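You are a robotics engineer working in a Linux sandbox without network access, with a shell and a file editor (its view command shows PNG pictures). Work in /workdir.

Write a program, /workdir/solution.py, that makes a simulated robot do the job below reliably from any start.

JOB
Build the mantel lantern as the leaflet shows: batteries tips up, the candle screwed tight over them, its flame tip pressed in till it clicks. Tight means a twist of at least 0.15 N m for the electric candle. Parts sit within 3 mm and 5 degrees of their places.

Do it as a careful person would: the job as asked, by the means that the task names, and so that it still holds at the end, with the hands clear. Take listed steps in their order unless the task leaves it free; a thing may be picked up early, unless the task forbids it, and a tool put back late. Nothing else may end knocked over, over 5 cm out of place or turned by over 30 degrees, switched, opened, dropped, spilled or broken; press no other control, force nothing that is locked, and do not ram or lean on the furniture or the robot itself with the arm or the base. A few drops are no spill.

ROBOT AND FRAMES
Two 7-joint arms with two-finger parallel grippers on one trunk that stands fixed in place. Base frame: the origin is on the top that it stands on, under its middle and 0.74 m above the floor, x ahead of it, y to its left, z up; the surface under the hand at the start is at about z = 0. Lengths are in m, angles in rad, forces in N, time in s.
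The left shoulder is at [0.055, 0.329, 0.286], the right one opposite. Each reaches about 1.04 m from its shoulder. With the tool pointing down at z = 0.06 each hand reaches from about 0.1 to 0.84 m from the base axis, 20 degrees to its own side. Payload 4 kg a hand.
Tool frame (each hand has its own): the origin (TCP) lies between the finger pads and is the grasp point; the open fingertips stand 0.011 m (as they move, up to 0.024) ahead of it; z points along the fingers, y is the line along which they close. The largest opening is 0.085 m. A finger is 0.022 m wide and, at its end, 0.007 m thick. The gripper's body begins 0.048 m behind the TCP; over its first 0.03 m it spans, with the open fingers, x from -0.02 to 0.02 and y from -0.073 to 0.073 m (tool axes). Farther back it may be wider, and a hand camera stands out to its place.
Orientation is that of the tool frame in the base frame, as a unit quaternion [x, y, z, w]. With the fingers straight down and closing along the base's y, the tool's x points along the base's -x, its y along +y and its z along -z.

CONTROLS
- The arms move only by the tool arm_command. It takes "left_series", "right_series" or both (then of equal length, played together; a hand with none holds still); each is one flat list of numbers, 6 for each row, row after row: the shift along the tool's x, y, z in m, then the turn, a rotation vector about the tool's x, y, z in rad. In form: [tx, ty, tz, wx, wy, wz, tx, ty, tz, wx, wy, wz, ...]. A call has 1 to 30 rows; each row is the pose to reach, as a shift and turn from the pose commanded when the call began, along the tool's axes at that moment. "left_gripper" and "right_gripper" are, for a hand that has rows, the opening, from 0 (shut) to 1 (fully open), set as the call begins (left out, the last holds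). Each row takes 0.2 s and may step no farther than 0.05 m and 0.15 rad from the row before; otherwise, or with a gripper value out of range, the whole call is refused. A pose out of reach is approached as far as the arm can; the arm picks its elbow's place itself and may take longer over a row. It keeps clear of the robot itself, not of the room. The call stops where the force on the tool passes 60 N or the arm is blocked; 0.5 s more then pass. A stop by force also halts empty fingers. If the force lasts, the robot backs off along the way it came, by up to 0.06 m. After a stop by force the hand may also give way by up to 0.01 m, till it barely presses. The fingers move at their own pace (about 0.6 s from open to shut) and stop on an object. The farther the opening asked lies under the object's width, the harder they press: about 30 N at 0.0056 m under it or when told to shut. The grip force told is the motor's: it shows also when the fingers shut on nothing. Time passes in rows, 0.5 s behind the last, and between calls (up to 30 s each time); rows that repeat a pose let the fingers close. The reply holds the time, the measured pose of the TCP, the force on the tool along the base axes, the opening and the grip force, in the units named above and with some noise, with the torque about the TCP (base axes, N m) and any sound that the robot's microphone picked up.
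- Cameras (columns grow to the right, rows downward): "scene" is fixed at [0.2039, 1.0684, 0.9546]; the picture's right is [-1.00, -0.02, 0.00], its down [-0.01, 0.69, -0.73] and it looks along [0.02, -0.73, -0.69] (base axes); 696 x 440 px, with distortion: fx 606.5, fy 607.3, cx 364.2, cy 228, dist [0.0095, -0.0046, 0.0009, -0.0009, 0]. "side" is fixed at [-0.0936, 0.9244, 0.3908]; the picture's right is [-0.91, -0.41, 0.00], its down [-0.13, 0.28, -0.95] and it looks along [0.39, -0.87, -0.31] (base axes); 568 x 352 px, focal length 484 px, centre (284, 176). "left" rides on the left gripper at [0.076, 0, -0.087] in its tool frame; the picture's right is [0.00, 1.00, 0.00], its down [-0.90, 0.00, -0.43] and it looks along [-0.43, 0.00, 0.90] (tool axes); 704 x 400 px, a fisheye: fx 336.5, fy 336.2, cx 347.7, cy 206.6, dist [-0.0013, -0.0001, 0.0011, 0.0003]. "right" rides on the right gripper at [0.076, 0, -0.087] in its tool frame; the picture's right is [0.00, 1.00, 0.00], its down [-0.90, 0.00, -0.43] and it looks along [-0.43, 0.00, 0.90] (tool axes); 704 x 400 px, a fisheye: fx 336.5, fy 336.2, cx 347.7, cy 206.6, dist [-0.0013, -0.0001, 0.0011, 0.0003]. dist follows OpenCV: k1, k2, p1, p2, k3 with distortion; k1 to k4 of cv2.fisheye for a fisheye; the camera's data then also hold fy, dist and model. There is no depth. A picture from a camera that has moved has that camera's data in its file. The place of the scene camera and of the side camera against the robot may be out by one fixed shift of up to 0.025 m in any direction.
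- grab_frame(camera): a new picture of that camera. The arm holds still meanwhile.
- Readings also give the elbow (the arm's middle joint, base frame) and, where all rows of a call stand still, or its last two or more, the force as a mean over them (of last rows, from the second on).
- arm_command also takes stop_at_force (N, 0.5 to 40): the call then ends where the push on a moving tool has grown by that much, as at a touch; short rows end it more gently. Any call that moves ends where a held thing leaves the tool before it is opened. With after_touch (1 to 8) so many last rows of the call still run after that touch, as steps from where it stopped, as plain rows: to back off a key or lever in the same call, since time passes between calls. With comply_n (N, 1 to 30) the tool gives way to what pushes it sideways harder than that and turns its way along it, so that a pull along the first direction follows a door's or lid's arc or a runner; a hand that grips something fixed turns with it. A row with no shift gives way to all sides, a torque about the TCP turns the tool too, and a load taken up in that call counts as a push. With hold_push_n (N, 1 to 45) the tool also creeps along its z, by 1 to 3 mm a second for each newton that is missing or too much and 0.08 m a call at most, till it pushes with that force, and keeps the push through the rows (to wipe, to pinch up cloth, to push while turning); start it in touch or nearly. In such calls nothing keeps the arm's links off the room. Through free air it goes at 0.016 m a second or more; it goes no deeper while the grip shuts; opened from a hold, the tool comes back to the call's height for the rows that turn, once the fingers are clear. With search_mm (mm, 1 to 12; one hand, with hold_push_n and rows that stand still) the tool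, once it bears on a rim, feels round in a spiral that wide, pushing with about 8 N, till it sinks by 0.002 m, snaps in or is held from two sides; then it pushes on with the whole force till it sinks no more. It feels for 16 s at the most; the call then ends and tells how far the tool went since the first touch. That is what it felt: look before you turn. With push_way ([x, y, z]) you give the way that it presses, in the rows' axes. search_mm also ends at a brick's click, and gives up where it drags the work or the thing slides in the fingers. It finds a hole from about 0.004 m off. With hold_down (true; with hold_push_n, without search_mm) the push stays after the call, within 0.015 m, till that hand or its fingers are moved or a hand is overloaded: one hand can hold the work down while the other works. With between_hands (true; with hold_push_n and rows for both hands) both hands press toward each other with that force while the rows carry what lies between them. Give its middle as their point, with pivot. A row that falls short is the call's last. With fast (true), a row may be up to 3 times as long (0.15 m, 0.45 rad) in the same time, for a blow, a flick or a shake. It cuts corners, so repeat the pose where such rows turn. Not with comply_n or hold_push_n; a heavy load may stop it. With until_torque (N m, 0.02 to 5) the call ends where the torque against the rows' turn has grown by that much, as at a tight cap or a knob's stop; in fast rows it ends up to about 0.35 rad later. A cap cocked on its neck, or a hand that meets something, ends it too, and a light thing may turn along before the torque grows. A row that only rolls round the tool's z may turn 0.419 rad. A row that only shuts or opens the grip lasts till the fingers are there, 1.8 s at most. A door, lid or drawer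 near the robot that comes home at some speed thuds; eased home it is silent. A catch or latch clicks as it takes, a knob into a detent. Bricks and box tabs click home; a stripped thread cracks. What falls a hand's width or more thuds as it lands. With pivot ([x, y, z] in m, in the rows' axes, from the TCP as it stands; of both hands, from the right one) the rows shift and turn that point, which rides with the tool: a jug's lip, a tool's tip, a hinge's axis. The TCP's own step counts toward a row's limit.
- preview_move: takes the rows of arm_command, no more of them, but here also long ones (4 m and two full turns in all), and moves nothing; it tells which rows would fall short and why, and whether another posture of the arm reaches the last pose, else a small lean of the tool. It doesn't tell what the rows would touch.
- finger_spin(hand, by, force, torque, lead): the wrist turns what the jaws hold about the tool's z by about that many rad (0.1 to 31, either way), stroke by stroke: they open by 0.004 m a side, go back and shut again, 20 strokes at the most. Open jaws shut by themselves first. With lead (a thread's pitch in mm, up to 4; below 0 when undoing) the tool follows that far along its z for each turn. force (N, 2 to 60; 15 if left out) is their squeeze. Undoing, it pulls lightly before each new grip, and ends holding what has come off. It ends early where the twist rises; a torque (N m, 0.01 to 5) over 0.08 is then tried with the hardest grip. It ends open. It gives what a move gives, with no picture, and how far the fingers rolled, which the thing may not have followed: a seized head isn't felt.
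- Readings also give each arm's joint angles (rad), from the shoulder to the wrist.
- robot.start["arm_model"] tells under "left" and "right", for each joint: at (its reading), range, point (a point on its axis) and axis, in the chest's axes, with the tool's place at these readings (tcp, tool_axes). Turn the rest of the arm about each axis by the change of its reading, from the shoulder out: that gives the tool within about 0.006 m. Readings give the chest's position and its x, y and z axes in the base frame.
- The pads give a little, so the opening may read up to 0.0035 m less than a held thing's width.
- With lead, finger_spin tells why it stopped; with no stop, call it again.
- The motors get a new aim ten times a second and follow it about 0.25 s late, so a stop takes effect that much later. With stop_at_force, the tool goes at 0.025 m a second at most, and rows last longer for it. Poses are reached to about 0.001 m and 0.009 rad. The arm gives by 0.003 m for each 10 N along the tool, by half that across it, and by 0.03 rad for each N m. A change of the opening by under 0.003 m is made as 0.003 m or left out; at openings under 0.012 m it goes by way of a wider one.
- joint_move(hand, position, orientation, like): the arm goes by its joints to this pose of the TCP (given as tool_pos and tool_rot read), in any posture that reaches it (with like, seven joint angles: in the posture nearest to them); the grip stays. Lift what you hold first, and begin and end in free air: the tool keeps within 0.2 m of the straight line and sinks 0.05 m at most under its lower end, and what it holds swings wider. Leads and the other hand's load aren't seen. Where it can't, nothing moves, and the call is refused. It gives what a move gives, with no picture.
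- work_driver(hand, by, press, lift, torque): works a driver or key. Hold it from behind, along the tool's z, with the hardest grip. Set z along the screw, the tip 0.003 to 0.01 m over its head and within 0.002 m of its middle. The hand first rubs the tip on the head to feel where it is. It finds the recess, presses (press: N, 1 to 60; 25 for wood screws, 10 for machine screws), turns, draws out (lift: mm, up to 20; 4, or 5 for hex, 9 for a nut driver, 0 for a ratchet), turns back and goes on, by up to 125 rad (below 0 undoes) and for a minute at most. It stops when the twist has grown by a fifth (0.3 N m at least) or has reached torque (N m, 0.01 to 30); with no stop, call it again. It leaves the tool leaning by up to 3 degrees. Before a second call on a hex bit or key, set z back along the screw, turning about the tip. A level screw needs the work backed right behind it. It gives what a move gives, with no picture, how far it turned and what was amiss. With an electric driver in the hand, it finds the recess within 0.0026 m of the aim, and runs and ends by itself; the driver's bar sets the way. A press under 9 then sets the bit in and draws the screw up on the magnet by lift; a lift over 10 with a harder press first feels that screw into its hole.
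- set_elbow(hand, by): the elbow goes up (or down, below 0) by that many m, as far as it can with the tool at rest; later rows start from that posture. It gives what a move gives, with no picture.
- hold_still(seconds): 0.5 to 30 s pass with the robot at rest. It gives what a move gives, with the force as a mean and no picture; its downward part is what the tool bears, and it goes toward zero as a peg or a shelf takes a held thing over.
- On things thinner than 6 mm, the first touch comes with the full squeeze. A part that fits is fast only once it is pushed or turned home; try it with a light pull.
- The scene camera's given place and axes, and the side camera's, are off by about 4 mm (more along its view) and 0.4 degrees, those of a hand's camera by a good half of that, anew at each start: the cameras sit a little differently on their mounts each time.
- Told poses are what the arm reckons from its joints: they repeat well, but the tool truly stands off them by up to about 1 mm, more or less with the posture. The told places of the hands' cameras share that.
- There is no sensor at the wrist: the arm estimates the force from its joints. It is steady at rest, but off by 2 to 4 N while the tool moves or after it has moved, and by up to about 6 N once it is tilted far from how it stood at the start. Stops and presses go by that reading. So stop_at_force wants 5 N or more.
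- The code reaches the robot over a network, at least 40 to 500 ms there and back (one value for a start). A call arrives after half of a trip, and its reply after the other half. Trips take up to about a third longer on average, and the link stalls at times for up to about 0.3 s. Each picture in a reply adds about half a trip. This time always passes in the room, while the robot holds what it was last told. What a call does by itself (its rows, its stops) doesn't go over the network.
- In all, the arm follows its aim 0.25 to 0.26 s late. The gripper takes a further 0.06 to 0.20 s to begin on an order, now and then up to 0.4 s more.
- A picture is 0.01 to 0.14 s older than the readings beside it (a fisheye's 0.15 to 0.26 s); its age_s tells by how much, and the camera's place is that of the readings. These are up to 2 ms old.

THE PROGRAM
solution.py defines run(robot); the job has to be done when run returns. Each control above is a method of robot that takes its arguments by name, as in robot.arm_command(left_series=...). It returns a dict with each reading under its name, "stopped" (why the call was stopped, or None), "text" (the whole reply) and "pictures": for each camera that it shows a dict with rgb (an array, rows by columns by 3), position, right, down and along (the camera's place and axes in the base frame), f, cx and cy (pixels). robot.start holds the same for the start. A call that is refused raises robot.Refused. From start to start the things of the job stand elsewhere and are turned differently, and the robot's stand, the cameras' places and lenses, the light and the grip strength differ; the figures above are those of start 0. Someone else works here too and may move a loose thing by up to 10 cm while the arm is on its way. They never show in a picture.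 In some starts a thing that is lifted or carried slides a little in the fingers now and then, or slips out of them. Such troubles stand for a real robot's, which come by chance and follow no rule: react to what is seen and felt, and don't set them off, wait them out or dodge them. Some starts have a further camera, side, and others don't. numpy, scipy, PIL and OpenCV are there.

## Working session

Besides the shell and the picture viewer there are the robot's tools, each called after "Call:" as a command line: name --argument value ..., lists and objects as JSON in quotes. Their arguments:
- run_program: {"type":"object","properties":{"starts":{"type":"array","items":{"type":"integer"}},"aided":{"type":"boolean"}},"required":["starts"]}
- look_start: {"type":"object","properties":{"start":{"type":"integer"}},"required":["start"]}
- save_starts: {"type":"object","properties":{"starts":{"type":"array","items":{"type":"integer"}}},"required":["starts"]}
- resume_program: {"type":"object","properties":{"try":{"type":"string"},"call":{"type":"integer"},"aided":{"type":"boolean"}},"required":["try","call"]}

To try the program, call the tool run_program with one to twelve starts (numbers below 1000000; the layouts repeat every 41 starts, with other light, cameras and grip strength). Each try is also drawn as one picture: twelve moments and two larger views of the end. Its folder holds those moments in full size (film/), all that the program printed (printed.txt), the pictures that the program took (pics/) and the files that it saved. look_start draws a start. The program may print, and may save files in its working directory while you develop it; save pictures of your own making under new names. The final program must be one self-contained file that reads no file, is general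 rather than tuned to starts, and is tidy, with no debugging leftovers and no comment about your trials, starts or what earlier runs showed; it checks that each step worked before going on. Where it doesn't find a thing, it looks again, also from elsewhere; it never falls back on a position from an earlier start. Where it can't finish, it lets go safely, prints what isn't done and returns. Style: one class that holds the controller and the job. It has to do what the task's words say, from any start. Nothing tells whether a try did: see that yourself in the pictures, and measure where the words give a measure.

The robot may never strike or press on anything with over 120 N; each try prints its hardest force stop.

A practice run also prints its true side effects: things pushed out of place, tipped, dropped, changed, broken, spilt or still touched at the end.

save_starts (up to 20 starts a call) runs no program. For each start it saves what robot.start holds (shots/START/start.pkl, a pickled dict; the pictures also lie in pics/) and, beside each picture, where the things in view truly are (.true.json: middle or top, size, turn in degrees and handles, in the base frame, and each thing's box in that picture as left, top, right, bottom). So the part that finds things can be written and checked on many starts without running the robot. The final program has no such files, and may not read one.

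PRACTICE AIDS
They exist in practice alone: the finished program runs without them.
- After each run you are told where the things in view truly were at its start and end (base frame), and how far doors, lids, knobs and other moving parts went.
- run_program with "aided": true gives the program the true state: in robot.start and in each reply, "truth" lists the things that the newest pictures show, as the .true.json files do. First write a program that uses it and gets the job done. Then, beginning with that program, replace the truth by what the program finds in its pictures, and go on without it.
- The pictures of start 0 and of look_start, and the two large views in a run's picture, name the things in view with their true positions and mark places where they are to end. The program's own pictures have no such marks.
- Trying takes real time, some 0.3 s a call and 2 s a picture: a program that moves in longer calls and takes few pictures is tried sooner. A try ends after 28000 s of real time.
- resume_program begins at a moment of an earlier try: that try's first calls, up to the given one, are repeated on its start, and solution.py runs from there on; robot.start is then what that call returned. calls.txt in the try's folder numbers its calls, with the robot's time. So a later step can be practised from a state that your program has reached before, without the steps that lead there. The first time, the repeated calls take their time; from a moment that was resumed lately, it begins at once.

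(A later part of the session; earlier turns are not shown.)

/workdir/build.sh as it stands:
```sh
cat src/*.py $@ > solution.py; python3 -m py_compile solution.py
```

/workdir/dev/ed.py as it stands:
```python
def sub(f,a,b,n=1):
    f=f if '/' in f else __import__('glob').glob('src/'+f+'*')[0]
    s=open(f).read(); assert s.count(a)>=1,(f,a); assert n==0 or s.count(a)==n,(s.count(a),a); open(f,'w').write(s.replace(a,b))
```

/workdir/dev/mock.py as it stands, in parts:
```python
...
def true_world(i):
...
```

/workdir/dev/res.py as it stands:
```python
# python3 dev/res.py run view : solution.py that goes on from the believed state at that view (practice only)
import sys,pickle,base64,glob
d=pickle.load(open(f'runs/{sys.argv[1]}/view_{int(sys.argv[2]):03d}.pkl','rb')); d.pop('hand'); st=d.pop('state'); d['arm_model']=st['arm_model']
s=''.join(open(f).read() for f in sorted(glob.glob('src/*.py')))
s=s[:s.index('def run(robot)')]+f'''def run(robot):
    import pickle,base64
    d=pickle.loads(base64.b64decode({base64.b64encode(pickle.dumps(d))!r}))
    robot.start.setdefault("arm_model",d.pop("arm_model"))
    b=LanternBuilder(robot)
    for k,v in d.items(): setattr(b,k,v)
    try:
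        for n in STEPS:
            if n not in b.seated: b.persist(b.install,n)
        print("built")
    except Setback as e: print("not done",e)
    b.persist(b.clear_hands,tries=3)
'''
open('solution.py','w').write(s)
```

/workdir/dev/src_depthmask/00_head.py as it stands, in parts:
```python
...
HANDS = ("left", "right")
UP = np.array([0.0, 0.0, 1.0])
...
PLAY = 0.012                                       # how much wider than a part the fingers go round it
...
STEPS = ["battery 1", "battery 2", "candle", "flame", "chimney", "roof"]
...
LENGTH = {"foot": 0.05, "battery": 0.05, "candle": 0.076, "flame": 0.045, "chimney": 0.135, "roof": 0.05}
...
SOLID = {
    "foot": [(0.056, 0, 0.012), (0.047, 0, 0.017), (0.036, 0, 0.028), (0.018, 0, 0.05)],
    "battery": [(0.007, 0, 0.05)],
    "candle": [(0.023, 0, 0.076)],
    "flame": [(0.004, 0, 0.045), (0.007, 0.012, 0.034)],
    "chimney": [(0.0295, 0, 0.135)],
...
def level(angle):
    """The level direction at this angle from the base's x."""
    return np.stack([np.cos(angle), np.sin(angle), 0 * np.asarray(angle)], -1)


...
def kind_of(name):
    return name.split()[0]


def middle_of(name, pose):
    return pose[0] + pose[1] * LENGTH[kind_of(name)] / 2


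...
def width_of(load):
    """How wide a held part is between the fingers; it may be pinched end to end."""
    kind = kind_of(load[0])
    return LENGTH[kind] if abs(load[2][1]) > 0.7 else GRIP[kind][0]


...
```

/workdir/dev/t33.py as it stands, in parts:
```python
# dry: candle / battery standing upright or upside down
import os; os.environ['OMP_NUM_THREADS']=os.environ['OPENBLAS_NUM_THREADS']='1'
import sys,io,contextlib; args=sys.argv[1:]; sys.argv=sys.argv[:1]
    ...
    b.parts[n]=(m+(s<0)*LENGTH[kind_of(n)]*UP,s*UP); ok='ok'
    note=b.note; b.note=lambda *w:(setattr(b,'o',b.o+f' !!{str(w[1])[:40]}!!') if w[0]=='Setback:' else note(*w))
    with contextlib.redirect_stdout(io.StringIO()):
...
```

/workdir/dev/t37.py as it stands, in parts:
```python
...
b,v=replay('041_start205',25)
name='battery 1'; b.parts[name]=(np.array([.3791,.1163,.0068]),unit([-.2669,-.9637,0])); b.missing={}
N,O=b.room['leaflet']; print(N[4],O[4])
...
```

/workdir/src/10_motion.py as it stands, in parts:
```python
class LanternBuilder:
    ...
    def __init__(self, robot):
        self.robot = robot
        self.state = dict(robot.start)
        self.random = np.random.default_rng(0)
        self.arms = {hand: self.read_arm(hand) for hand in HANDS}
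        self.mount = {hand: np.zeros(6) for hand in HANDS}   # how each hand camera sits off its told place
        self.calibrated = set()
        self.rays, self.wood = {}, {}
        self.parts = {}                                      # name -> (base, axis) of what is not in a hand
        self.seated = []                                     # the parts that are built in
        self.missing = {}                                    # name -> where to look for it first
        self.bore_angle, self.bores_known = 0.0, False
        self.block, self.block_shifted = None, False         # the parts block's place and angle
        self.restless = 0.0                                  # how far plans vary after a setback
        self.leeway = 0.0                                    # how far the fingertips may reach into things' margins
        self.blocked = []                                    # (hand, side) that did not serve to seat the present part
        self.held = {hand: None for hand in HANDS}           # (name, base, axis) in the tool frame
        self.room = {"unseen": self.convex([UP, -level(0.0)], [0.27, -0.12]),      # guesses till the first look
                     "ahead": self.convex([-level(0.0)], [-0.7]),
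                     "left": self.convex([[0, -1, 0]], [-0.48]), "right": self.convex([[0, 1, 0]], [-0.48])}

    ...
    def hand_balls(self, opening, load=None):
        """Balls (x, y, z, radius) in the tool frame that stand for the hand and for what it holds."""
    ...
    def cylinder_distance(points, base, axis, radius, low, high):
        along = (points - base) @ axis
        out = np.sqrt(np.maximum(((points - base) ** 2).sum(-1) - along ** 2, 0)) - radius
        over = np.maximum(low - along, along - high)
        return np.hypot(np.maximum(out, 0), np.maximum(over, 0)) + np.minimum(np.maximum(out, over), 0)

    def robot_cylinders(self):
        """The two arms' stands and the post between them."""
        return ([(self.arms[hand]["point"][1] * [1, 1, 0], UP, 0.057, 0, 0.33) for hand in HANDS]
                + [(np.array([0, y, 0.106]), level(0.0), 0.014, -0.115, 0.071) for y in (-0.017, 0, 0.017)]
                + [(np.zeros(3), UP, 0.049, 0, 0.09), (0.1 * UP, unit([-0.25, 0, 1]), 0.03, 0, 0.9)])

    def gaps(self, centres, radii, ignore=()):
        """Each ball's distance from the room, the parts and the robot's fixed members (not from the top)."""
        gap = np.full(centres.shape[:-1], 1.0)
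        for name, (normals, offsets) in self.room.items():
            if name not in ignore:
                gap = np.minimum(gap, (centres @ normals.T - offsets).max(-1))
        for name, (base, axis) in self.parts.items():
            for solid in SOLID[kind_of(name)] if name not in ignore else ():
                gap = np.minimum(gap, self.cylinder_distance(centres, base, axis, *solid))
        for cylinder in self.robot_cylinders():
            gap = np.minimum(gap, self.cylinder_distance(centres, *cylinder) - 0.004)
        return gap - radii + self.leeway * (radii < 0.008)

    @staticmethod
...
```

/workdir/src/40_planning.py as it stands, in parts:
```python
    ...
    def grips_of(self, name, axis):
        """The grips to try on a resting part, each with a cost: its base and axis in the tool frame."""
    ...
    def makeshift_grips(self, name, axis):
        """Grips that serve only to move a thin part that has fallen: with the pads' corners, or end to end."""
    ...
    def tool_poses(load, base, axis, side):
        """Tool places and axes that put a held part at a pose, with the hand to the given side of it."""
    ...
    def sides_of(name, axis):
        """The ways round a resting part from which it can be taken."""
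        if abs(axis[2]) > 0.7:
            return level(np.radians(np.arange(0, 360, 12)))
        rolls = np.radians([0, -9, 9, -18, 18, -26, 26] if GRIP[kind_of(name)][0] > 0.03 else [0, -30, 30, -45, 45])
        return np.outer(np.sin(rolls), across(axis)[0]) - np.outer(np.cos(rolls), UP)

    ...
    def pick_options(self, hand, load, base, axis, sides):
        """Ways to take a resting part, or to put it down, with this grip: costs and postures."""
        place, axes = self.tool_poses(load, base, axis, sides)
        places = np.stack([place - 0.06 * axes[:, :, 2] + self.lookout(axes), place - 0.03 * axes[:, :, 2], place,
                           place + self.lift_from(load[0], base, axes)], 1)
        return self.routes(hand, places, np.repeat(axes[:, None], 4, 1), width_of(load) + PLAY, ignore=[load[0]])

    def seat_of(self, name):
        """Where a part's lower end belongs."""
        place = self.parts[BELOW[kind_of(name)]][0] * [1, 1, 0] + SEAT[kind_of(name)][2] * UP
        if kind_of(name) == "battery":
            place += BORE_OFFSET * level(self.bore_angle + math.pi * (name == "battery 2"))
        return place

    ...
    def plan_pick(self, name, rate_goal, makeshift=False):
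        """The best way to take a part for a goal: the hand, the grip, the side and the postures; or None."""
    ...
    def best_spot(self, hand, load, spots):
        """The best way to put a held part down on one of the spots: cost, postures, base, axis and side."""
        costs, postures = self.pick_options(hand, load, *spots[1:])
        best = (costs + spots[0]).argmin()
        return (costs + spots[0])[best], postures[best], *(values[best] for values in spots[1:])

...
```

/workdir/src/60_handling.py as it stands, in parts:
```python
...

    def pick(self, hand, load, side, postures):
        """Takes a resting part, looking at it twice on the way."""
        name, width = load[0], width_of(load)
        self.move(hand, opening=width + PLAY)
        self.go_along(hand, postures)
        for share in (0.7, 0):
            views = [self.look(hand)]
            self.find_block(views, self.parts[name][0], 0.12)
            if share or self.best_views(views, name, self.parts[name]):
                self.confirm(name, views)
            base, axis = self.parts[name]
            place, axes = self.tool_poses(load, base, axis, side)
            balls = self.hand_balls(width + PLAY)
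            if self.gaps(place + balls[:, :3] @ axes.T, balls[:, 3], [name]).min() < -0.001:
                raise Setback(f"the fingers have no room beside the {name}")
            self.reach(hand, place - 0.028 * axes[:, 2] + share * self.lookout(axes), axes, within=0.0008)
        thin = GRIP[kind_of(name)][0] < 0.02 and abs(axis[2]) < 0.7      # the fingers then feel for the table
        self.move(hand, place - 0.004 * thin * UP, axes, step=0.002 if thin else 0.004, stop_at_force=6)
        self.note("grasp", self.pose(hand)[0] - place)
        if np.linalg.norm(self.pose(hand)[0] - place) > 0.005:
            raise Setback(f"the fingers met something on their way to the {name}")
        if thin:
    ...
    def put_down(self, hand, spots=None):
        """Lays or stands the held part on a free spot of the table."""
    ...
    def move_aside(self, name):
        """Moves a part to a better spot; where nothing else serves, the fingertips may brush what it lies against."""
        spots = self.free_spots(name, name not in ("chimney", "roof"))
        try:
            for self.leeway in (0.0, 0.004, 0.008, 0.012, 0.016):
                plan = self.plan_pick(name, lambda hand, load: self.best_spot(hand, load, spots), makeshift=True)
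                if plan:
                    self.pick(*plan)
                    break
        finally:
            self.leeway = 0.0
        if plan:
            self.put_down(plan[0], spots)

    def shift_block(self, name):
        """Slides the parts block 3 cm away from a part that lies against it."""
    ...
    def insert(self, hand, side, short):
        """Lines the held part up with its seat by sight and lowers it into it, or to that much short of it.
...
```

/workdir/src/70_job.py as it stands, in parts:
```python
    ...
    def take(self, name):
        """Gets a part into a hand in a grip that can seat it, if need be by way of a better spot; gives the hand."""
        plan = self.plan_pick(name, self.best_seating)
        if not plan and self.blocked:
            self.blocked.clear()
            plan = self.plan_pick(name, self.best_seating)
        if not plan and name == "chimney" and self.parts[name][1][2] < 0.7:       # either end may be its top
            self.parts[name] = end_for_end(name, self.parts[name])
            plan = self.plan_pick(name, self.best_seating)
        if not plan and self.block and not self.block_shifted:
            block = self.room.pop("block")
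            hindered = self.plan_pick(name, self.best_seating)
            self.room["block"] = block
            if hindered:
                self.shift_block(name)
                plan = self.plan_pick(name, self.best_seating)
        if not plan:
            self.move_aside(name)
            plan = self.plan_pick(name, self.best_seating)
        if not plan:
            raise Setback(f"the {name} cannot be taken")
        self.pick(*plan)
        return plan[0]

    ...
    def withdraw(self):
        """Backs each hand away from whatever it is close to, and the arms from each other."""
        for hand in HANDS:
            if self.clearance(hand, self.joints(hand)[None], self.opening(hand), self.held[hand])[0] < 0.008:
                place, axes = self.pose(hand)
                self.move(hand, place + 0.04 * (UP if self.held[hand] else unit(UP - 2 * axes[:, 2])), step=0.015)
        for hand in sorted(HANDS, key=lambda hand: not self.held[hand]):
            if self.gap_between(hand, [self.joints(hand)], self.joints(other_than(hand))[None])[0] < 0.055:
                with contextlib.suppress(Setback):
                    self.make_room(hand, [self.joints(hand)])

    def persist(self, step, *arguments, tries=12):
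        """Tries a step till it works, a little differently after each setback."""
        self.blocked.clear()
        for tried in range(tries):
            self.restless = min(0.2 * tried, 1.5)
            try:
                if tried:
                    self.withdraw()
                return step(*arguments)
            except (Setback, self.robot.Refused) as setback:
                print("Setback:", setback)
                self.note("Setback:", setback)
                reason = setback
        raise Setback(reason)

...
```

```bash
cd /workdir; cat > dev/t38.py <<'E'
# dry: a thin part lies against something.  python3 dev/t38.py first last
import os; os.environ['OMP_NUM_THREADS']=os.environ['OPENBLAS_NUM_THREADS']='1'
import sys,io,contextlib; args=sys.argv[1:]; sys.argv=sys.argv[:1]
from t9 import *
for seed in range(int(args[0]),int(args[1])):
    rng=np.random.default_rng(seed); i=seed%30; b=true_world(i); b.o=''; b.w={}; b.bores_known=True; t=time.time()
    n=rng.choice(['battery 1','battery 1','flame']); k=kind_of(n); what=rng.choice(args[2].split(',') if len(args)>2 else ['leaflet','leaflet','foot','robot','block','candle','chimney','roof','board'])
    if k=='flame':
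        b.seated=STEPS[:3]
        for m in b.seated: b.parts[m]=b.seat_of(m),UP
        if what=='candle': what='foot'
    start=middle_of(n,b.parts[n]); foot=b.parts['foot'][0]; found=False
    for _ in range(60000):
        m=start+rng.random()*(foot-start)+rng.normal(0,.07,3); m[2]=.007; a=level(rng.uniform(0,7))
        P=m+np.linspace(-.4,.4,5)[:,None]*LENGTH[k]*a
        if what=='leaflet': N,O=b.room['leaflet']; g=(P@N.T-O).max(1)+.009
        elif what=='block':
            if 'block' not in b.room: break
            N,O=b.room['block']; g=(P@N.T-O).max(1)
        elif what=='board': g=np.min([(P@N.T-O).max(1) for w,(N,O) in b.room.items() if 'board' in w or w=='wall'],0)
        elif what=='robot': g=np.min([b.cylinder_distance(P,*c) for c in b.robot_cylinders()],0)
        else: g=np.min([b.cylinder_distance(P,*b.parts[what],*s) for s in SOLID[what]],0)
        if .007<g.min()<.009 and (seed%3==0 or g.max()<.018) and b.gaps(P,.007,[n,what]).min()>(-.005 if what in('robot','board') else 0): found=True; break
    if not found: continue
    b.parts[n]=m-a*LENGTH[k]/2,a; ok='ok'
    pick=b.pick; b.pick=lambda *x:(setattr(b,'o',b.o+' L%.0f'%(1000*b.leeway)),pick(*x))
    note=b.note; b.note=lambda *w:(setattr(b,'o',b.o+f' !!{str(w[1])[:40]}!!') if w[0]=='Setback:' else note(*w))
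    with contextlib.redirect_stdout(io.StringIO()):
        try: b.persist(b.take,n,tries=2)
        except Setback as e: ok='FAIL'
    print(seed,ok,what,m[:2].round(2),'g%.0f'%(1000*g.max()),re.sub(r' \w\w:-','-',b.o) if (re:=__import__('re')) else '','t%.0f'%(time.time()-t),flush=True)
E
(timeout 570 python3 dev/t38.py 0 60 > /tmp/a.txt 2>&1 &); timeout 570 python3 dev/t38.py 60 120 > /tmp/b.txt 2>&1; sleep 3; cat /tmp/a.txt /tmp/b.txt | sort -k3,3 | cut -c1-120 | tail -n 100
```

```text
1 ok block [0.57 0.1 ] g9 - ba:l74/4.3 SHIFT ba:l74/5.2 L0 t3
109 ok block [0.28 0.14] g14 - ba:r74/4.5 SHIFT ba:r74/5.3 L0 t3
26 ok block [0.6 0.1] g14 - fl:l80/3.6 SHIFT fl:l74/4.5 L0 t3
38 ok block [ 0.27 -0.11] g11 - ba:r74/4.3 SHIFT- ba:r180/10.8 L0 PUT4.7 ba:r74/4.3 L0 t8
39 ok block [ 0.36 -0.08] g36 - fl:l80/3.7 SHIFT fl:l80/3.7 L0 t3
6 FAIL block [0.27 0.28] g36 - ba:r74/5.5 SHIFT !!the left hand cannot get where it is nee!!- ba:r74/5.6 SHIFT !!the lef
68 ok block [ 0.25 -0.11] g17 - ba:r74/4.3 SHIFT- ba:r180/9.2 L0 PUT4.8 ba:r74/4.3 L0 t10
73 ok block [ 0.23 -0.05] g17 --- fl:l180/9.0 L4 PUT4.3 fl:l80/3.9 L0 t7
95 ok block [ 0.33 -0.1 ] g18 - ba:r74/4.2 SHIFT ba:r74/5.3 L0 t4
99 ok block [ 0.37 -0.08] g43 -- fl:r103/6.3 L0 PUT5.5 fl:r80/3.6 L0 t7
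105 ok candle [ 0.35 -0.18] g38  ba:r74/4.4 L0 t2
107 ok candle [0.32 0.03] g10 -- ba:r180/9.6 L0 PUT4.8 ba:r74/4.2 L0 t6
16 ok candle [ 0.28 -0.  ] g13 ---- ba:r180/10.1 L8 PUT4.8 ba:r74/4.3 L0 t8
69 ok candle [0.36 0.02] g34  ba:r74/4.3 L0 t2
87 ok candle [0.27 0.02] g25 ------ ba:l135/9.9 L16 PUT6.0 ba:r74/4.4 L0 t10
114 ok chimney [ 0.6  -0.02] g37  ba:r74/4.4 L0 t1
115 ok chimney [ 0.73 -0.05] g14 -- ba:r180/8.7 L0 PUT5.0 ba:r74/4.2 L0 t8
15 ok chimney [ 0.7  -0.11] g43 -- fl:r135/7.2 L0 PUT4.3 fl:r74/3.6 L0 t5
23 ok chimney [0.55 0.  ] g13 -- ba:r180/8.5 L0 PUT4.8 ba:r74/4.3 L0 t7
27 ok chimney [ 0.8  -0.11] g41 -- ba:r135/9.5 L0 PUT5.2 ba:r74/4.3 L0 t6
40 FAIL chimney [ 0.03 -0.16] g18 -------- !!the battery 1 cannot be taken!!-------- !!the battery 1 cannot be taken!! t
47 FAIL chimney [ 0.57 -0.02] g15 -------- !!the battery 1 cannot be taken!!-------- !!the battery 1 cannot be taken!! t
84 ok chimney [ 0.59 -0.  ] g45 -- ba:r135/8.0 L0 PUT5.2 ba:r74/4.5 L0 t6
96 ok chimney [ 0.23 -0.19] g33 ----- fl:r180/8.7 L12 PUT4.4 fl:r74/3.6 L0 t9
0 ok foot [0.23 0.12] g24 -- fl:r180/9.6 L0 PUT4.6 fl:r80/3.7 L0 t5
103 ok foot [ 0.19 -0.08] g14 -- ba:l180/8.8 L0 PUT5.3 ba:l74/4.4 L0 t9
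12 ok foot [0.3  0.01] g37  ba:l74/4.5 L0 t2
2 ok foot [ 0.31 -0.1 ] g13 -- fl:l180/8.6 L0 PUT4.4 fl:l80/3.9 L0 t6
20 ok foot [ 0.28 -0.1 ] g14 -- fl:l180/8.5 L0 PUT4.5 fl:l80/3.9 L0 t6
24 ok foot [ 0.48 -0.16] g13 -- ba:r180/8.1 L0 PUT4.7 ba:r74/4.3 L0 t8
30 ok foot [0.24 0.11] g20 -- ba:r180/10.6 L0 PUT5.7 ba:r74/5.0 L0 t6
45 ok foot [ 0.56 -0.1 ] g31 --- fl:r45/10.3 L4 PUT4.7 fl:r74/3.6 L0 t6
60 ok foot [0.24 0.12] g26  ba:l74/7.2 L0 t1
7 ok foot [ 0.26 -0.07] g10 -- fl:l180/8.0 L0 PUT4.3 fl:l80/3.8 L0 t7
71 ok foot [0.53 0.  ] g17 -- fl:l180/8.6 L0 PUT4.1 fl:l80/3.6 L0 t6
8 ok foot [ 0.43 -0.05] g11 -- fl:r180/7.6 L0 PUT4.0 fl:r80/3.6 L0 t8
83 ok foot [ 0.49 -0.09] g12 -- fl:r180/7.7 L0 PUT4.0 fl:r80/3.6 L0 t6
86 ok foot [0.37 0.04] g17 -- fl:l180/8.6 L0 PUT4.1 fl:l74/3.7 L0 t6
89 ok foot [0.49 0.16] g13 -- fl:l180/8.2 L0 PUT4.2 fl:l80/3.6 L0 t6
91 ok foot [0.37 0.1 ] g12 -- fl:l180/7.8 L0 PUT4.0 fl:l80/3.6 L0 t6
94 ok foot [0.44 0.05] g11 -- ba:l180/8.0 L0 PUT5.0 ba:l74/4.3 L0 t9
102 ok leaflet [ 0.45 -0.07] g25 ------ ba:l180/10.2 L16 PUT5.1 ba:l74/4.3 L0 t10
11 ok leaflet [ 0.36 -0.17] g16 ----- ba:r180/10.1 L12 PUT5.0 ba:l74/4.3 L0 t8
111 ok leaflet [ 0.43 -0.12] g34  ba:r74/5.6 L0 t2
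112 ok leaflet [ 0.35 -0.12] g18 ----- ba:l180/10.0 L12 PUT5.2 ba:l74/4.7 L0 t8
113 FAIL leaflet [0.34 0.14] g14 -------- !!the battery 1 cannot be taken!!-------- !!the battery 1 cannot be taken!! t1
116 ok leaflet [ 0.39 -0.17] g12 ----- ba:r180/9.7 L12 PUT5.2 ba:l74/4.3 L0 t9
25 ok leaflet [0.53 0.18] g11 ---- ba:r180/10.8 L8 PUT4.9 ba:r74/4.4 L0 t8
29 FAIL leaflet [ 0.47 -0.13] g17 ----- fl:l180/9.3 L12 !!there is no clear path for the left arm!!----- fl:l180/9.4 L12
3 ok leaflet [ 0.4  -0.13] g38 --- fl:l80/6.3 L4 PUT5.9 fl:l80/3.5 L0 t7
32 ok leaflet [ 0.46 -0.12] g10 ---- fl:l180/9.6 L8 PUT4.5 fl:l80/3.8 L0 t7
34 ok leaflet [ 0.49 -0.16] g11 ---- ba:l180/10.6 L8 PUT4.9 ba:l74/4.3 L0 t8
36 FAIL leaflet [0.44 0.09] g40 -------- !!the battery 1 cannot be taken!!-------- !!the battery 1 cannot be taken!! t13
75 FAIL leaflet [0.28 0.09] g27 -------- !!the battery 1 cannot be taken!!-------- !!the battery 1 cannot be taken!! t14
85 ok leaflet [0.47 0.18] g11 ---- fl:r180/9.7 L8 PUT4.1 fl:r80/3.6 L0 t8
19 ok robot [0.12 0.32] g13 ---- ba:r180/12.3 L8 PUT6.0 ba:l74/4.5 L0 t10
22 ok robot [ 0.05 -0.03] g17 ---- fl:l180/10.5 L8 PUT4.3 fl:l80/3.6 L0 t9
49 ok robot [ 0.05 -0.03] g16 ---- ba:l180/11.1 L8 PUT5.2 ba:l74/4.5 L0 t12
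67 FAIL robot [0.06 0.02] g16 -------- !!the flame cannot be taken!!-------- !!the flame cannot be taken!! t15
70 ok robot [0.02 0.05] g12 -- ba:r180/12.2 L0 PUT7.5 ba:l74/4.4 L0 t6
90 FAIL robot [ 0.06 -0.04] g45 -------- !!the battery 1 cannot be taken!!-------- !!the battery 1 cannot be taken!! t12
100 ok roof [ 0.43 -0.29] g14 -- fl:r180/8.5 L0 PUT5.4 fl:l80/3.7 L0 t7
104 ok roof [ 0.63 -0.11] g13 -- fl:r180/7.1 L0 PUT4.2 fl:l80/3.6 L0 t8
108 ok roof [0.43 0.06] g41  ba:l74/4.3 L0 t2
117 ok roof [0.53 0.04] g38  ba:r74/4.4 L0 t2
13 ok roof [ 0.19 -0.28] g13 -- fl:l180/8.9 L0 PUT4.3 fl:l80/3.7 L0 t8
14 ok roof [ 0.56 -0.07] g13 -- ba:l180/7.6 L0 PUT4.9 ba:r74/4.3 L0 t11
21 ok roof [0.41 0.07] g20 -- ba:l180/8.4 L0 PUT4.8 ba:l74/4.2 L0 t6
28 ok roof [ 0.19 -0.13] g14 -- ba:l180/8.5 L0 PUT5.4 ba:r74/4.3 L0 t9
5 ok roof [ 0.57 -0.2 ] g12 -- fl:r180/6.9 L0 PUT4.2 fl:r80/3.6 L0 t8
72 ok roof [ 0.23 -0.2 ] g45  fl:l86/4.6 L0 t2
77 ok roof [ 0.67 -0.11] g18 -- ba:r180/8.5 L0 PUT4.9 ba:r74/4.2 L0 t8
9 ok roof [ 0.64 -0.07] g36  ba:l74/4.5 L0 t2
```

```bash
cd /workdir; python3 - <<'E'
s=open('dev/t38.py').read()
i=s.index("    pick=b.pick")
s=s[:i].replace("for seed in range(int(args[0]),int(args[1])):","for seed in map(int,args[0].split(',')):").replace("args[2].split(',') if len(args)>2 else ","args[1].split(',') if len(args)>1 else ")+'''    base,axis=b.parts[n]; print('==',seed,what,n,m.round(3),axis.round(2),{k:v[0][:2].round(2).tolist() for k,v in b.parts.items() if np.linalg.norm(v[0]-m)<.13 and k!=n}, b.room['leaflet'][0][4].round(2))
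    sides=b.sides_of(n,axis); b.leeway=.016; room,parts=b.room,b.parts
    for cost,load in list(b.grips_of(n,axis))[::5]+list(b.makeshift_grips(n,axis)):
        P,A=b.tool_poses(load,base,axis,sides); balls=b.hand_balls(width_of(load)+PLAY); o=[]
        for p,a in zip(P,A):
            C=p+balls[:,:3]@a.T
            if (C[:,2]-balls[:,3]).min()<-.0018: continue
            g=b.gaps(C,balls[:,3],[n])-np.where(balls[:,3]>.045,.012,0); j=g.argmin()
            w=[k for k in list(room)+list(parts) if k!=n and b.gaps(C[j:j+1],balls[j:j+1,3],[n,k])[0]>b.gaps(C[j:j+1],balls[j:j+1,3],[n])[0]+1e-6]
            o.append('%d(%s z%.0f r%.0f)'%(1000*g[j],(w or ['robot'])[0][:4],1000*balls[j,2],1000*balls[j,3]))
        if max([int(x.split('(')[0]) for x in o],default=-99)>-8: print('  ',np.round(load[1],3),np.round(load[2],1),*o,[float(np.round(b.pick_options(h,load,base,axis,sides)[0].min(),1)) for h in HANDS])
'''
open('dev/t39.py','w').write(s)
E
python3 dev/t39.py 113,36,75,47,90 2>&1 | cut -c1-200 | tail -n 50
```

```text
== 113 leaflet battery 1 [0.336 0.137 0.007] [-0.35  0.94  0.  ] {'candle': [0.27, 0.08]} [ 0.2  -0.87  0.45]
   [-0.005  0.025  0.015] [ 0. -1.  0.] -38(leaf z-85 r40) -10(leaf z-97 r28) -5(leaf z-97 r28) [inf, inf]
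   [-0.007  0.025  0.017] [ 0. -1.  0.] -37(leaf z-85 r40) -8(leaf z-97 r28) -4(leaf z-97 r28) [inf, inf]
   [ 0.    -0.025  0.015] [0. 1. 0.] -37(leaf z-85 r40) -68(leaf z-90 r25) 0(leaf z-18 r13) [inf, inf]
   [ 0.005 -0.025  0.015] [0. 1. 0.] -38(leaf z-85 r40) -3(leaf z-18 r13) -3(cand z-97 r28) [inf, inf]
   [ 0.007 -0.025  0.017] [0. 1. 0.] -37(leaf z-85 r40) -2(leaf z-18 r13) -2(cand z-97 r28) [inf, inf]
== 36 leaflet battery 1 [0.438 0.091 0.007] [0.86 0.51 0.  ] {'battery 2': [0.41, 0.12]} [-0.89 -0.08  0.45]
   [-0.039  0.     0.008] [0.9 0.  0.3] -6(batt z-29 r19) [inf, inf]
   [-0.03   0.     0.007] [0.9 0.  0.5] -6(batt z-29 r19) [inf, inf]
   [-0.025  0.     0.002] [0.7 0.  0.7] 1(batt z-29 r19) [inf, inf]
== 75 leaflet battery 1 [0.283 0.089 0.007] [-0.9   0.44  0.  ] {'flame': [0.33, 0.01]} [ 0.09 -0.89  0.45]
   [-0.03   0.     0.007] [0.9 0.  0.5] -3(leaf z-12 r13) [inf, inf]
   [-0.025  0.     0.002] [0.7 0.  0.7] -1(leaf z-12 r13) [inf, inf]
   [0.    0.025 0.015] [ 0. -1.  0.] -27(leaf z-97 r28) -86(leaf z-97 r28) 1(leaf z-18 r13) [inf, inf]
   [-0.005  0.025  0.015] [ 0. -1.  0.] -31(leaf z-97 r28) 0(leaf z-18 r13) 1(leaf z15 r4) [2.8, inf]
   [-0.007  0.025  0.017] [ 0. -1.  0.] -31(leaf z-97 r28) 0(leaf z15 r4) 2(leaf z15 r4) [2.3, inf]
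   [ 0.    -0.025  0.015] [0. 1. 0.] -9(leaf z-18 r13) -50(leaf z-160 r50) 1(leaf z-18 r13) [inf, inf]
   [-0.005 -0.025  0.015] [0. 1. 0.] -5(leaf z-18 r13) -46(leaf z-160 r50) -103(leaf z-240 r50) [inf, inf]
   [ 0.005 -0.025  0.015] [0. 1. 0.] -12(leaf z-18 r13) 0(leaf z-18 r13) -12(bloc z-97 r28) [inf, inf]
   [-0.007 -0.025  0.017] [0. 1. 0.] -2(leaf z-18 r13) -44(leaf z-160 r50) -102(leaf z-240 r50) [inf, inf]
   [ 0.007 -0.025  0.017] [0. 1. 0.] -13(leaf z-18 r13) 0(leaf z15 r4) -9(bloc z-97 r28) [inf, inf]
== 47 chimney battery 1 [ 0.568 -0.019  0.007] [-0.15 -0.99  0.  ] {'chimney': [0.6, -0.02], 'foot': [0.48, 0.02]} [ 0.14 -0.88  0.45]
   [0.    0.025 0.015] [ 0. -1.  0.] -33(chim z-120 r43) -3(foot z-97 r28) -55(chim z-85 r40) [inf, inf]
   [0.005 0.025 0.015] [ 0. -1.  0.] -37(chim z-85 r40) -4(foot z-97 r28) -18(foot z-97 r28) [inf, inf]
   [0.007 0.025 0.017] [ 0. -1.  0.] -39(chim z-85 r40) -2(foot z-97 r28) -16(foot z-97 r28) [inf, inf]
   [-0.005 -0.025  0.015] [0. 1. 0.] -37(chim z-85 r40) -18(chim z-97 r28) -3(foot z-85 r40) [inf, inf]
   [-0.007 -0.025  0.017] [0. 1. 0.] -39(chim z-85 r40) -15(chim z-97 r28) -1(foot z-85 r40) [inf, inf]
== 90 robot battery 1 [ 0.063 -0.042  0.007] [ 0.57 -0.82  0.  ] {} [-0.89 -0.03  0.45]
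   [-0.039  0.     0.032] [ 1.   0.  -0.3] 5(chim z-97 r28) [inf, inf]
```

```bash
cd /workdir; python3 - <<'E'
import sys; sys.path.insert(0,'dev')
from ed import sub
sub('10','''# how far the fingertips may reach into things' margins''','''# how far a plan may take the fingertips into things' margins''')
sub('10','''        return gap - radii + self.leeway * (radii < 0.008)
''','''        return gap - radii + self.leeway * np.where(radii < 0.008, 1, 0.4)
''')
sub('60','''        try:
            for self.leeway in (0.0, 0.004, 0.008, 0.012, 0.016):
                plan = self.plan_pick(name, lambda hand, load: self.best_spot(hand, load, spots), makeshift=True)
                if plan:
                    self.pick(*plan)
                    break
        finally:
            self.leeway = 0.0
        if plan:
            self.put_down(plan[0], spots)
''','''        for leeway in (0.0, 0.004, 0.008, 0.012, 0.016):
            self.leeway = leeway
            plan = self.plan_pick(name, lambda hand, load: self.best_spot(hand, load, spots), makeshift=True)
            self.leeway = 0.0
            if plan:
                self.pick(*plan, leeway)
                return self.put_down(plan[0], spots)
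''')
sub('60','''    def pick(self, hand, load, side, postures):''','''    def pick(self, hand, load, side, postures, leeway=0.0):''')
sub('60','''[name]).min() < -0.001:''','''[name]).min() < -0.001 - leeway:''')
sub('70','''                self.shift_block(name)
''','''                with contextlib.suppress(Setback):
                    self.shift_block(name)
                self.withdraw()
''')
E
./build.sh; sed -i "s/1000\*b.leeway/1000*(x[4] if len(x)>4 else 0)/" dev/t38.py
(timeout 570 python3 dev/t38.py 200 250 leaflet > /tmp/a.txt 2>&1 &); timeout 570 python3 dev/t38.py 250 290 leaflet,leaflet,robot,block > /tmp/b.txt 2>&1; sleep 3; cat /tmp/a.txt /tmp/b.txt | sort -k3,3 | cut -c1-100 | tail -n 100; tail -n 8 runs/041_start205/calls.txt | cut -c1-150
```

```text
                          ~~~~~~~~~~^^^^^^
         ~~~~~~~~~^^^^^^^^^^^^^^^^^^
    return step(*arguments)
    try: b.persist(b.take,n,tries=2)
KeyError: np.str_('battery 1')
255 ok block [ 0.16 -0.04] g45  ba:l80/4.9 L0 t2
260 ok block [ 0.26 -0.05] g9 - fl:r74/3.6 SHIFT fl:r74/4.5 L0 t3
262 ok block [ 0.2 -0. ] g17 - fl:l74/3.8 SHIFT fl:l74/4.6 L0 t3
268 ok block [ 0.22 -0.05] g13 - fl:r74/4.4 SHIFT fl:r74/4.6 L0 t4
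271 ok block [0.56 0.05] g15 - fl:l80/3.6 SHIFT fl:l74/4.5 L0 t4
274 ok block [0.55 0.06] g9 - ba:r74/4.3 SHIFT ba:r74/5.2 L0 t4
275 ok block [ 0.35 -0.08] g12 - ba:r74/4.3 SHIFT ba:r74/5.2 L0 t4
276 ok block [0.21 0.09] g41 - ba:r74/4.5 SHIFT ba:r74/5.4 L0 t3
280 ok block [0.2  0.11] g16 - ba:l74/4.5 SHIFT-- ba:r180/11.3 L4 PUT6.7 ba:l74/4.3 L0 t9
287 ok block [ 0.24 -0.02] g12 - fl:l86/3.7 SHIFT fl:l80/4.7 L0 t3
289 ok block [0.26 0.05] g17  ba:r74/5.5 L0 t1
200 ok leaflet [ 0.46 -0.27] g8 ---- ba:r180/10.7 L8 PUT5.7 ba:r74/4.6 L0 t8
201 ok leaflet [ 0.62 -0.16] g36  ba:r74/5.4 L0 t1
202 ok leaflet [ 0.34 -0.01] g12 --- ba:l180/9.6 L4 PUT5.2 ba:l74/4.7 L0 t7
250 ok leaflet [0.47 0.02] g12 ----- ba:l180/9.4 L12 PUT5.0 ba:l74/4.5 L0 t9
253 ok leaflet [ 0.45 -0.11] g17 ----- ba:r180/10.1 L12 PUT5.1 ba:l74/4.5 L0 t9
254 ok leaflet [ 0.35 -0.16] g18 ----- ba:r180/9.2 L12 PUT4.6 ba:l74/4.3 L0 t10
258 ok leaflet [ 0.51 -0.14] g19 ----- ba:r180/9.8 L12 PUT4.9 ba:l74/4.3 L0 t8
261 ok leaflet [ 0.59 -0.15] g41 -- ba:l135/9.6 L0 PUT5.3 ba:l74/4.2 L0 t5
263 ok leaflet [0.38 0.09] g15 ----- fl:r180/9.0 L12 PUT4.0 fl:r80/3.6 L0 t8
264 ok leaflet [0.36 0.08] g33 -- ba:r180/10.1 L0 PUT4.8 ba:r74/4.3 L0 t7
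265 ok leaflet [0.56 0.19] g15 ----- fl:r180/9.3 L12 PUT4.1 fl:r80/3.6 L0 t8
266 ok leaflet [ 0.35 -0.16] g16 ----- ba:l180/9.4 L12 PUT4.8 ba:l74/4.5 L0 t10
269 ok leaflet [ 0.38 -0.11] g13 ---- fl:l180/9.4 L8 PUT4.1 fl:l80/3.7 L0 t7
270 FAIL leaflet [0.36 0.14] g43 -------- !!the battery 1 cannot be taken!!-------- !!the battery 1 
272 ok leaflet [ 0.46 -0.09] g8 ---- ba:l180/10.4 L8 PUT5.2 ba:l74/4.5 L0 t7
273 ok leaflet [ 0.56 -0.16] g19 ----- ba:r180/9.5 L12 PUT5.0 ba:l74/4.4 L0 t8
279 ok leaflet [0.4  0.13] g34  ba:l74/5.7 L0 t1
281 FAIL leaflet [ 0.27 -0.3 ] g15 -------- !!the battery 1 cannot be taken!!-------- !!the battery 
285 ok leaflet [0.33 0.09] g36 --- fl:r74/7.1 L4 PUT5.3 fl:r80/3.5 L0 t6
286 ok leaflet [0.5  0.16] g15 ----- ba:r180/9.5 L12 PUT4.8 ba:r74/4.3 L0 t10
  File "/workdir/dev/t38.py", line 29, in <module>
  File "/workdir/solution.py", line 1095, in plan_pick
  File "/workdir/solution.py", line 1700, in take
  File "/workdir/solution.py", line 1771, in persist
    (base, axis), plans = self.parts[name], []
Traceback (most recent call last):
252 ok robot [ 0.07 -0.03] g40 --- fl:l45/8.8 L4 PUT4.9 fl:l74/3.6 L0 t5
256 ok robot [ 0.05 -0.01] g12 ------ ba:r180/11.5 L16 PUT4.8 ba:r74/4.3 L0 t11
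259 ok robot [0.1  0.29] g15 --- ba:r180/11.7 L4 PUT6.1 ba:l74/4.5 L0 t9
267 ok robot [ 0.07 -0.01] g32 ----- ba:l135/10.2 L12 PUT6.1 ba:r74/4.3 L0 t9
277 FAIL robot [-0.02 -0.06] g18 -------- !!the battery 1 cannot be taken!!-------- !!the battery 1 
278 ok robot [ 0.05 -0.02] g12 --- ba:l180/11.7 L4 PUT6.1 ba:r74/4.3 L0 t8
282 ok robot [ 0.07 -0.01] g43 -- fl:l60/8.3 L0 PUT4.6 fl:l74/3.5 L0 t7
    plan = self.plan_pick(name, self.best_seating)
92 183.9 s arm_command
93 184.1 s grab_frame
94 188.2 s arm_command
95 189.3 s arm_command
96 189.5 s grab_frame
97 193.4 s arm_command
98 194.5 s arm_command
99 194.7 s grab_frame
```

```bash
cd /workdir; python3 dev/res.py 041_start205 25; python3 -m py_compile solution.py
```

```text
(no output)
```

Call:
resume_program --try "041_start205" --call 99

```text
start 205: the program ran to its end; ended at 1194 s after 509 calls; force stops 0; side effects: none; picture: runs/042_start205/film.png
truly, at the start (base frame, m): lantern foot middle [0.232, 0.047, 0.025], turned -64.0 degrees; battery middle [0.185, 0.339, 0.025], turned 109.0 degrees; battery middle [0.339, 0.154, 0.025], turned -171.0 degrees; frosted glass chimney middle [0.187, -0.176, 0.068], turned -12.0 degrees; lantern roof middle [0.287, -0.173, 0.025], turned 106.0 degrees; electric candle middle [0.297, 0.491, 0.023], turned 13.0 degrees; flame tip middle [0.334, 0.399, 0.007], turned 98.0 degrees; leaflet middle [0.486, 0.001, 0.133], turned -88.0 degrees; parts block middle [0.24, 0.235, 0.009], turned -90.0 degrees
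truly, at the end (base frame, m): lantern foot middle [0.232, 0.047, 0.025], turned -65.0 degrees; battery middle [0.235, 0.039, 0.045], turned 92.0 degrees; battery middle [0.228, 0.055, 0.045], turned -146.0 degrees; frosted glass chimney middle [0.232, 0.048, 0.088], turned 10.0 degrees; lantern roof middle [0.232, 0.047, 0.171], turned 117.0 degrees; electric candle middle [0.232, 0.047, 0.058], turned 52.0 degrees; flame tip middle [0.232, 0.047, 0.107], turned -7.0 degrees; leaflet middle [0.486, 0.001, 0.133], turned -88.0 degrees; parts block middle [0.24, 0.235, 0.009], turned -90.0 degrees
Setback: the battery 1 is not where it was
Setback: the battery 1 is not where it was
Setback: the battery 1 slipped out of the fingers
Setback: the battery 1 is not where it was
Setback: the battery 1 is not where it was
Setback: the battery 1 is not where it was
Setback: the battery 1 is not where it was
Setback: the battery 1 is not where it was
Setback: the battery 1 is not where it was
Setback: the candle is not where it was
Setback: the flame is not where it was
built
```

```bash
cd /workdir; ./build.sh; grep -v "block\|register" runs/042_start205/log.txt | sed -n '1,/plan battery 2/p' | cut -c1-140 | head -120
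```

```text
[200] view 1 left
[205] view 2 left
[210] view 3 left
[210] refit battery 1 [ 0.3792  0.1162  0.0068 -0.2722 -0.9622  0.    ] 0.7063 0.7372
[210] refit battery 1 [ 0.37   0.086 -0.     0.     0.     1.   ] 0.5845 0.5683
[210] plan battery 1 inf
[210] plan battery 1 inf
[210] plan battery 1 inf
[210] plan battery 1 inf
[210] plan battery 1 inf
[210] plan battery 1 9.785 left [ 0. -1.  0.] [-0.  0. -1.]
[224] view 4 left
[224] refit battery 1 [ 0.3776  0.1152  0.0068 -0.2502 -0.9682  0.    ] 0.6368 0.6993
[229] view 5 left
[229] refit battery 1 [ 0.3779  0.1154  0.0068 -0.2651 -0.9642  0.    ] 0.6763 0.5293
[234] grasp [-0.0001 -0.0006 -0.0044]
[238] put down battery 1 5.2708 [0.4923 0.4177 0.0068] [ 0.7071 -0.7071  0.    ]
[250] lower battery 1 0.0028 [0.492  0.417  0.0068] stopped in row 10 (left hand): the force on the tool changed by as much as was asked; th
[254] plan battery 1 4.5335 left [ 0.9613  0.     -0.2756] [-0. -0. -1.]
[263] view 6 left
[263] refit battery 1 [ 0.4946  0.4157  0.0068  0.7148 -0.6993  0.    ] 0.6674 0.1326
[263] refit battery 1 [ 0.5282  0.3828  0.0068 -0.7149  0.6992  0.    ] 0.6066 0.0951
[263] refit battery 1 [ 0.4946  0.4157  0.0068  0.7151 -0.6991  0.    ] 0.6674 0.1326
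[263] refit battery 1 [ 0.5282  0.3828  0.0068 -0.7144  0.6997  0.    ] 0.6068 0.0951
[263] refit battery 1 [ 0.5257  0.3869  0.05    0.      0.     -1.    ] 0.4583 0.1739
[263] refit battery 1 [0.524  0.3883 0.     0.     0.     1.    ] 0.4411 0.0443
[263] Setback: the battery 1 is not where it was
[276] view 7 left
[281] view 8 left
[286] view 9 left
[286] refit battery 1 [ 0.4938  0.4172  0.0068  0.6951 -0.7189  0.    ] 0.6778 0.8209
[286] plan battery 1 4.654 left [ 0.9613  0.     -0.2756] [-0. -0. -1.]
[297] view 10 left
[297] refit battery 1 [ 0.4946  0.4155  0.0068  0.7208 -0.6932  0.    ] 0.6977 0.134
[297] refit battery 1 [ 0.5284  0.383   0.0068 -0.7222  0.6917  0.    ] 0.6269 0.0747
[297] refit battery 1 [ 0.4946  0.4155  0.0068  0.7206 -0.6933  0.    ] 0.6978 0.134
[297] refit battery 1 [ 0.5284  0.383   0.0068 -0.7221  0.6918  0.    ] 0.6271 0.0747
[297] refit battery 1 [ 0.5253  0.3861  0.05    0.      0.     -1.    ] 0.5432 0.1568
[297] refit battery 1 [0.5246 0.3868 0.     0.     0.     1.    ] 0.4971 0.0433
[297] Setback: the battery 1 is not where it was
[308] view 11 left
[313] view 12 left
[318] view 13 left
[318] refit battery 1 [ 0.4935  0.4167  0.0068  0.7061 -0.7081  0.    ] 0.7056 0.7213
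[318] plan battery 1 5.1685 left [ 0.9613  0.     -0.2756] [-0. -0. -1.]
[332] view 14 left
[332] refit battery 1 [ 0.4945  0.4158  0.0068  0.716  -0.6981  0.    ] 0.6739 0.2075
[332] refit battery 1 [ 0.5272  0.3823  0.0068 -0.6973  0.7167  0.    ] 0.6195 0.0626
[337] view 15 left
[337] refit battery 1 [ 0.4949  0.4154  0.0068  0.7127 -0.7015  0.    ] 0.6519 0.4609
[337] refit battery 1 [ 0.5282  0.3824  0.0068 -0.7109  0.7033  0.    ] 0.6027 0.0558
[344] grasp [ 0.0001  0.0005 -0.0013]
[348] !! arm_command None stopped in row 3 (left hand): the held thing left the tool; the commanded pose is now the measured one
[348] Setback: the battery 1 slipped out of the fingers
[361] view 16 left
[366] view 17 left
[371] view 18 left
[371] refit battery 1 [ 0.4971  0.4118  0.0068  0.7352 -0.6778  0.    ] 0.6988 0.8001
[371] plan battery 1 4.6533 left [ 0.9613  0.     -0.2756] [-0. -0. -1.]
[382] view 19 left
[382] refit battery 1 [ 0.498   0.4114  0.0068  0.7421 -0.6703  0.    ] 0.7101 0.1463
[382] refit battery 1 [ 0.5328  0.3799  0.0068 -0.7419  0.6705  0.    ] 0.6431 0.0921
[382] refit battery 1 [ 0.498   0.4114  0.0068  0.7422 -0.6702  0.    ] 0.7103 0.1463
[382] refit battery 1 [ 0.5328  0.3799  0.0068 -0.7418  0.6706  0.    ] 0.6428 0.0921
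[382] refit battery 1 [ 0.5298  0.3837  0.05    0.      0.     -1.    ] 0.4979 0.2718
[382] refit battery 1 [0.5283 0.385  0.     0.     0.     1.    ] 0.4746 0.0442
[382] refit battery 1 [ 0.5281  0.3851 -0.      0.      0.      1.    ] 0.4726 0.0442
[382] refit battery 1 [ 0.4804  0.4283  0.0068  0.725  -0.6888  0.    ] 0.3953 0.1119
[382] refit battery 1 [ 0.5227  0.3891  0.0068 -0.7433  0.669   0.    ] 0.5256 0.1379
[382] Setback: the battery 1 is not where it was
[393] view 20 left
[398] view 21 left
[404] view 22 left
[404] refit battery 1 [ 0.4973  0.4125  0.0068  0.7177 -0.6964  0.    ] 0.6581 0.7394
[404] plan battery 1 5.3079 left [ 0.9613  0.     -0.2756] [-0. -0. -1.]
[417] view 23 left
[417] refit battery 1 [ 0.4978  0.4111  0.0068  0.7451 -0.667   0.    ] 0.7101 0.1413
[417] refit battery 1 [ 0.5325  0.3795  0.0068 -0.7384  0.6744  0.    ] 0.6551 0.0704
[417] refit battery 1 [ 0.4978  0.4111  0.0068  0.7454 -0.6667  0.    ] 0.7084 0.1413
[417] refit battery 1 [ 0.5322  0.3794  0.0068 -0.7327  0.6806  0.    ] 0.6549 0.0704
[417] refit battery 1 [ 0.5293  0.383   0.05    0.      0.     -1.    ] 0.5501 0.1486
[417] refit battery 1 [0.5275 0.3846 0.     0.     0.     1.    ] 0.5247 0.0442
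[417] Setback: the battery 1 is not where it was
[428] view 24 left
[433] view 25 left
[438] view 26 left
[438] refit battery 1 [ 0.4971  0.412   0.0068  0.7342 -0.6789  0.    ] 0.6977 0.7052
[438] plan battery 1 4.8107 left [ 0.9613  0.     -0.2756] [-0. -0. -1.]
[451] view 27 left
[451] refit battery 1 [ 0.4981  0.4114  0.0068  0.7406 -0.672   0.    ] 0.7 0.2923
[451] refit battery 1 [ 0.5328  0.3799  0.0068 -0.7407  0.6719  0.    ] 0.6336 0.0696
[457] view 28 left
[457] refit battery 1 [ 0.4988  0.4111  0.0068  0.7413 -0.6712  0.    ] 0.6486 0.0863
[457] refit battery 1 [ 0.5335  0.3795  0.0068 -0.7403  0.6723  0.    ] 0.5905 0.0466
[457] refit battery 1 [ 0.4988  0.4111  0.0068  0.7416 -0.6709  0.    ] 0.6478 0.0863
[457] refit battery 1 [ 0.5335  0.3795  0.0068 -0.7408  0.6717  0.    ] 0.5908 0.0466
[457] refit battery 1 [ 0.5295  0.381   0.05    0.      0.     -1.    ] 0.3282 0.0644
[457] refit battery 1 [ 0.5351  0.38   -0.      0.      0.      1.    ] 0.3886 0.0429
[457] Setback: the battery 1 is not where it was
[471] view 29 left
[476] view 30 left
[481] view 31 left
[481] refit battery 1 [ 0.4971  0.412   0.0068  0.7303 -0.6831  0.    ] 0.6863 0.7255
[481] plan battery 1 5.3601 left [ 0.9613  0.     -0.2756] [-0. -0. -1.]
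[493] view 32 left
[493] refit battery 1 [ 0.498   0.4116  0.0068  0.7387 -0.674   0.    ] 0.69 0.1192
[493] refit battery 1 [ 0.5327  0.38    0.0068 -0.7394  0.6733  0.    ] 0.626 0.0466
[493] refit battery 1 [ 0.498   0.4116  0.0068  0.7393 -0.6734  0.    ] 0.689 0.1192
[493] refit battery 1 [ 0.5327  0.38    0.0068 -0.7396  0.6731  0.    ] 0.6264 0.0466
[493] refit battery 1 [ 0.5297  0.3836  0.05    0.      0.     -1.    ] 0.5071 0.1505
[493] refit battery 1 [0.5279 0.3852 0.     0.     0.     1.    ] 0.4781 0.0441
[493] refit battery 1 [ 0.5277  0.3853 -0.      0.      0.      1.    ] 0.471 0.044
[493] Setback: the battery 1 is not where it was
[503] view 33 left
[508] view 34 left
[514] view 35 left
[514] refit battery 1 [ 0.497   0.4123  0.0068  0.7227 -0.6912  0.    ] 0.6939 0.7397
[514] plan battery 1 5.0871 left [ 0.9613  0.     -0.2756] [-0. -0. -1.]
[527] view 36 left
[527] refit battery 1 [ 0.4982  0.4117  0.0068  0.7393 -0.6733  0.    ] 0.7062 0.1389
```

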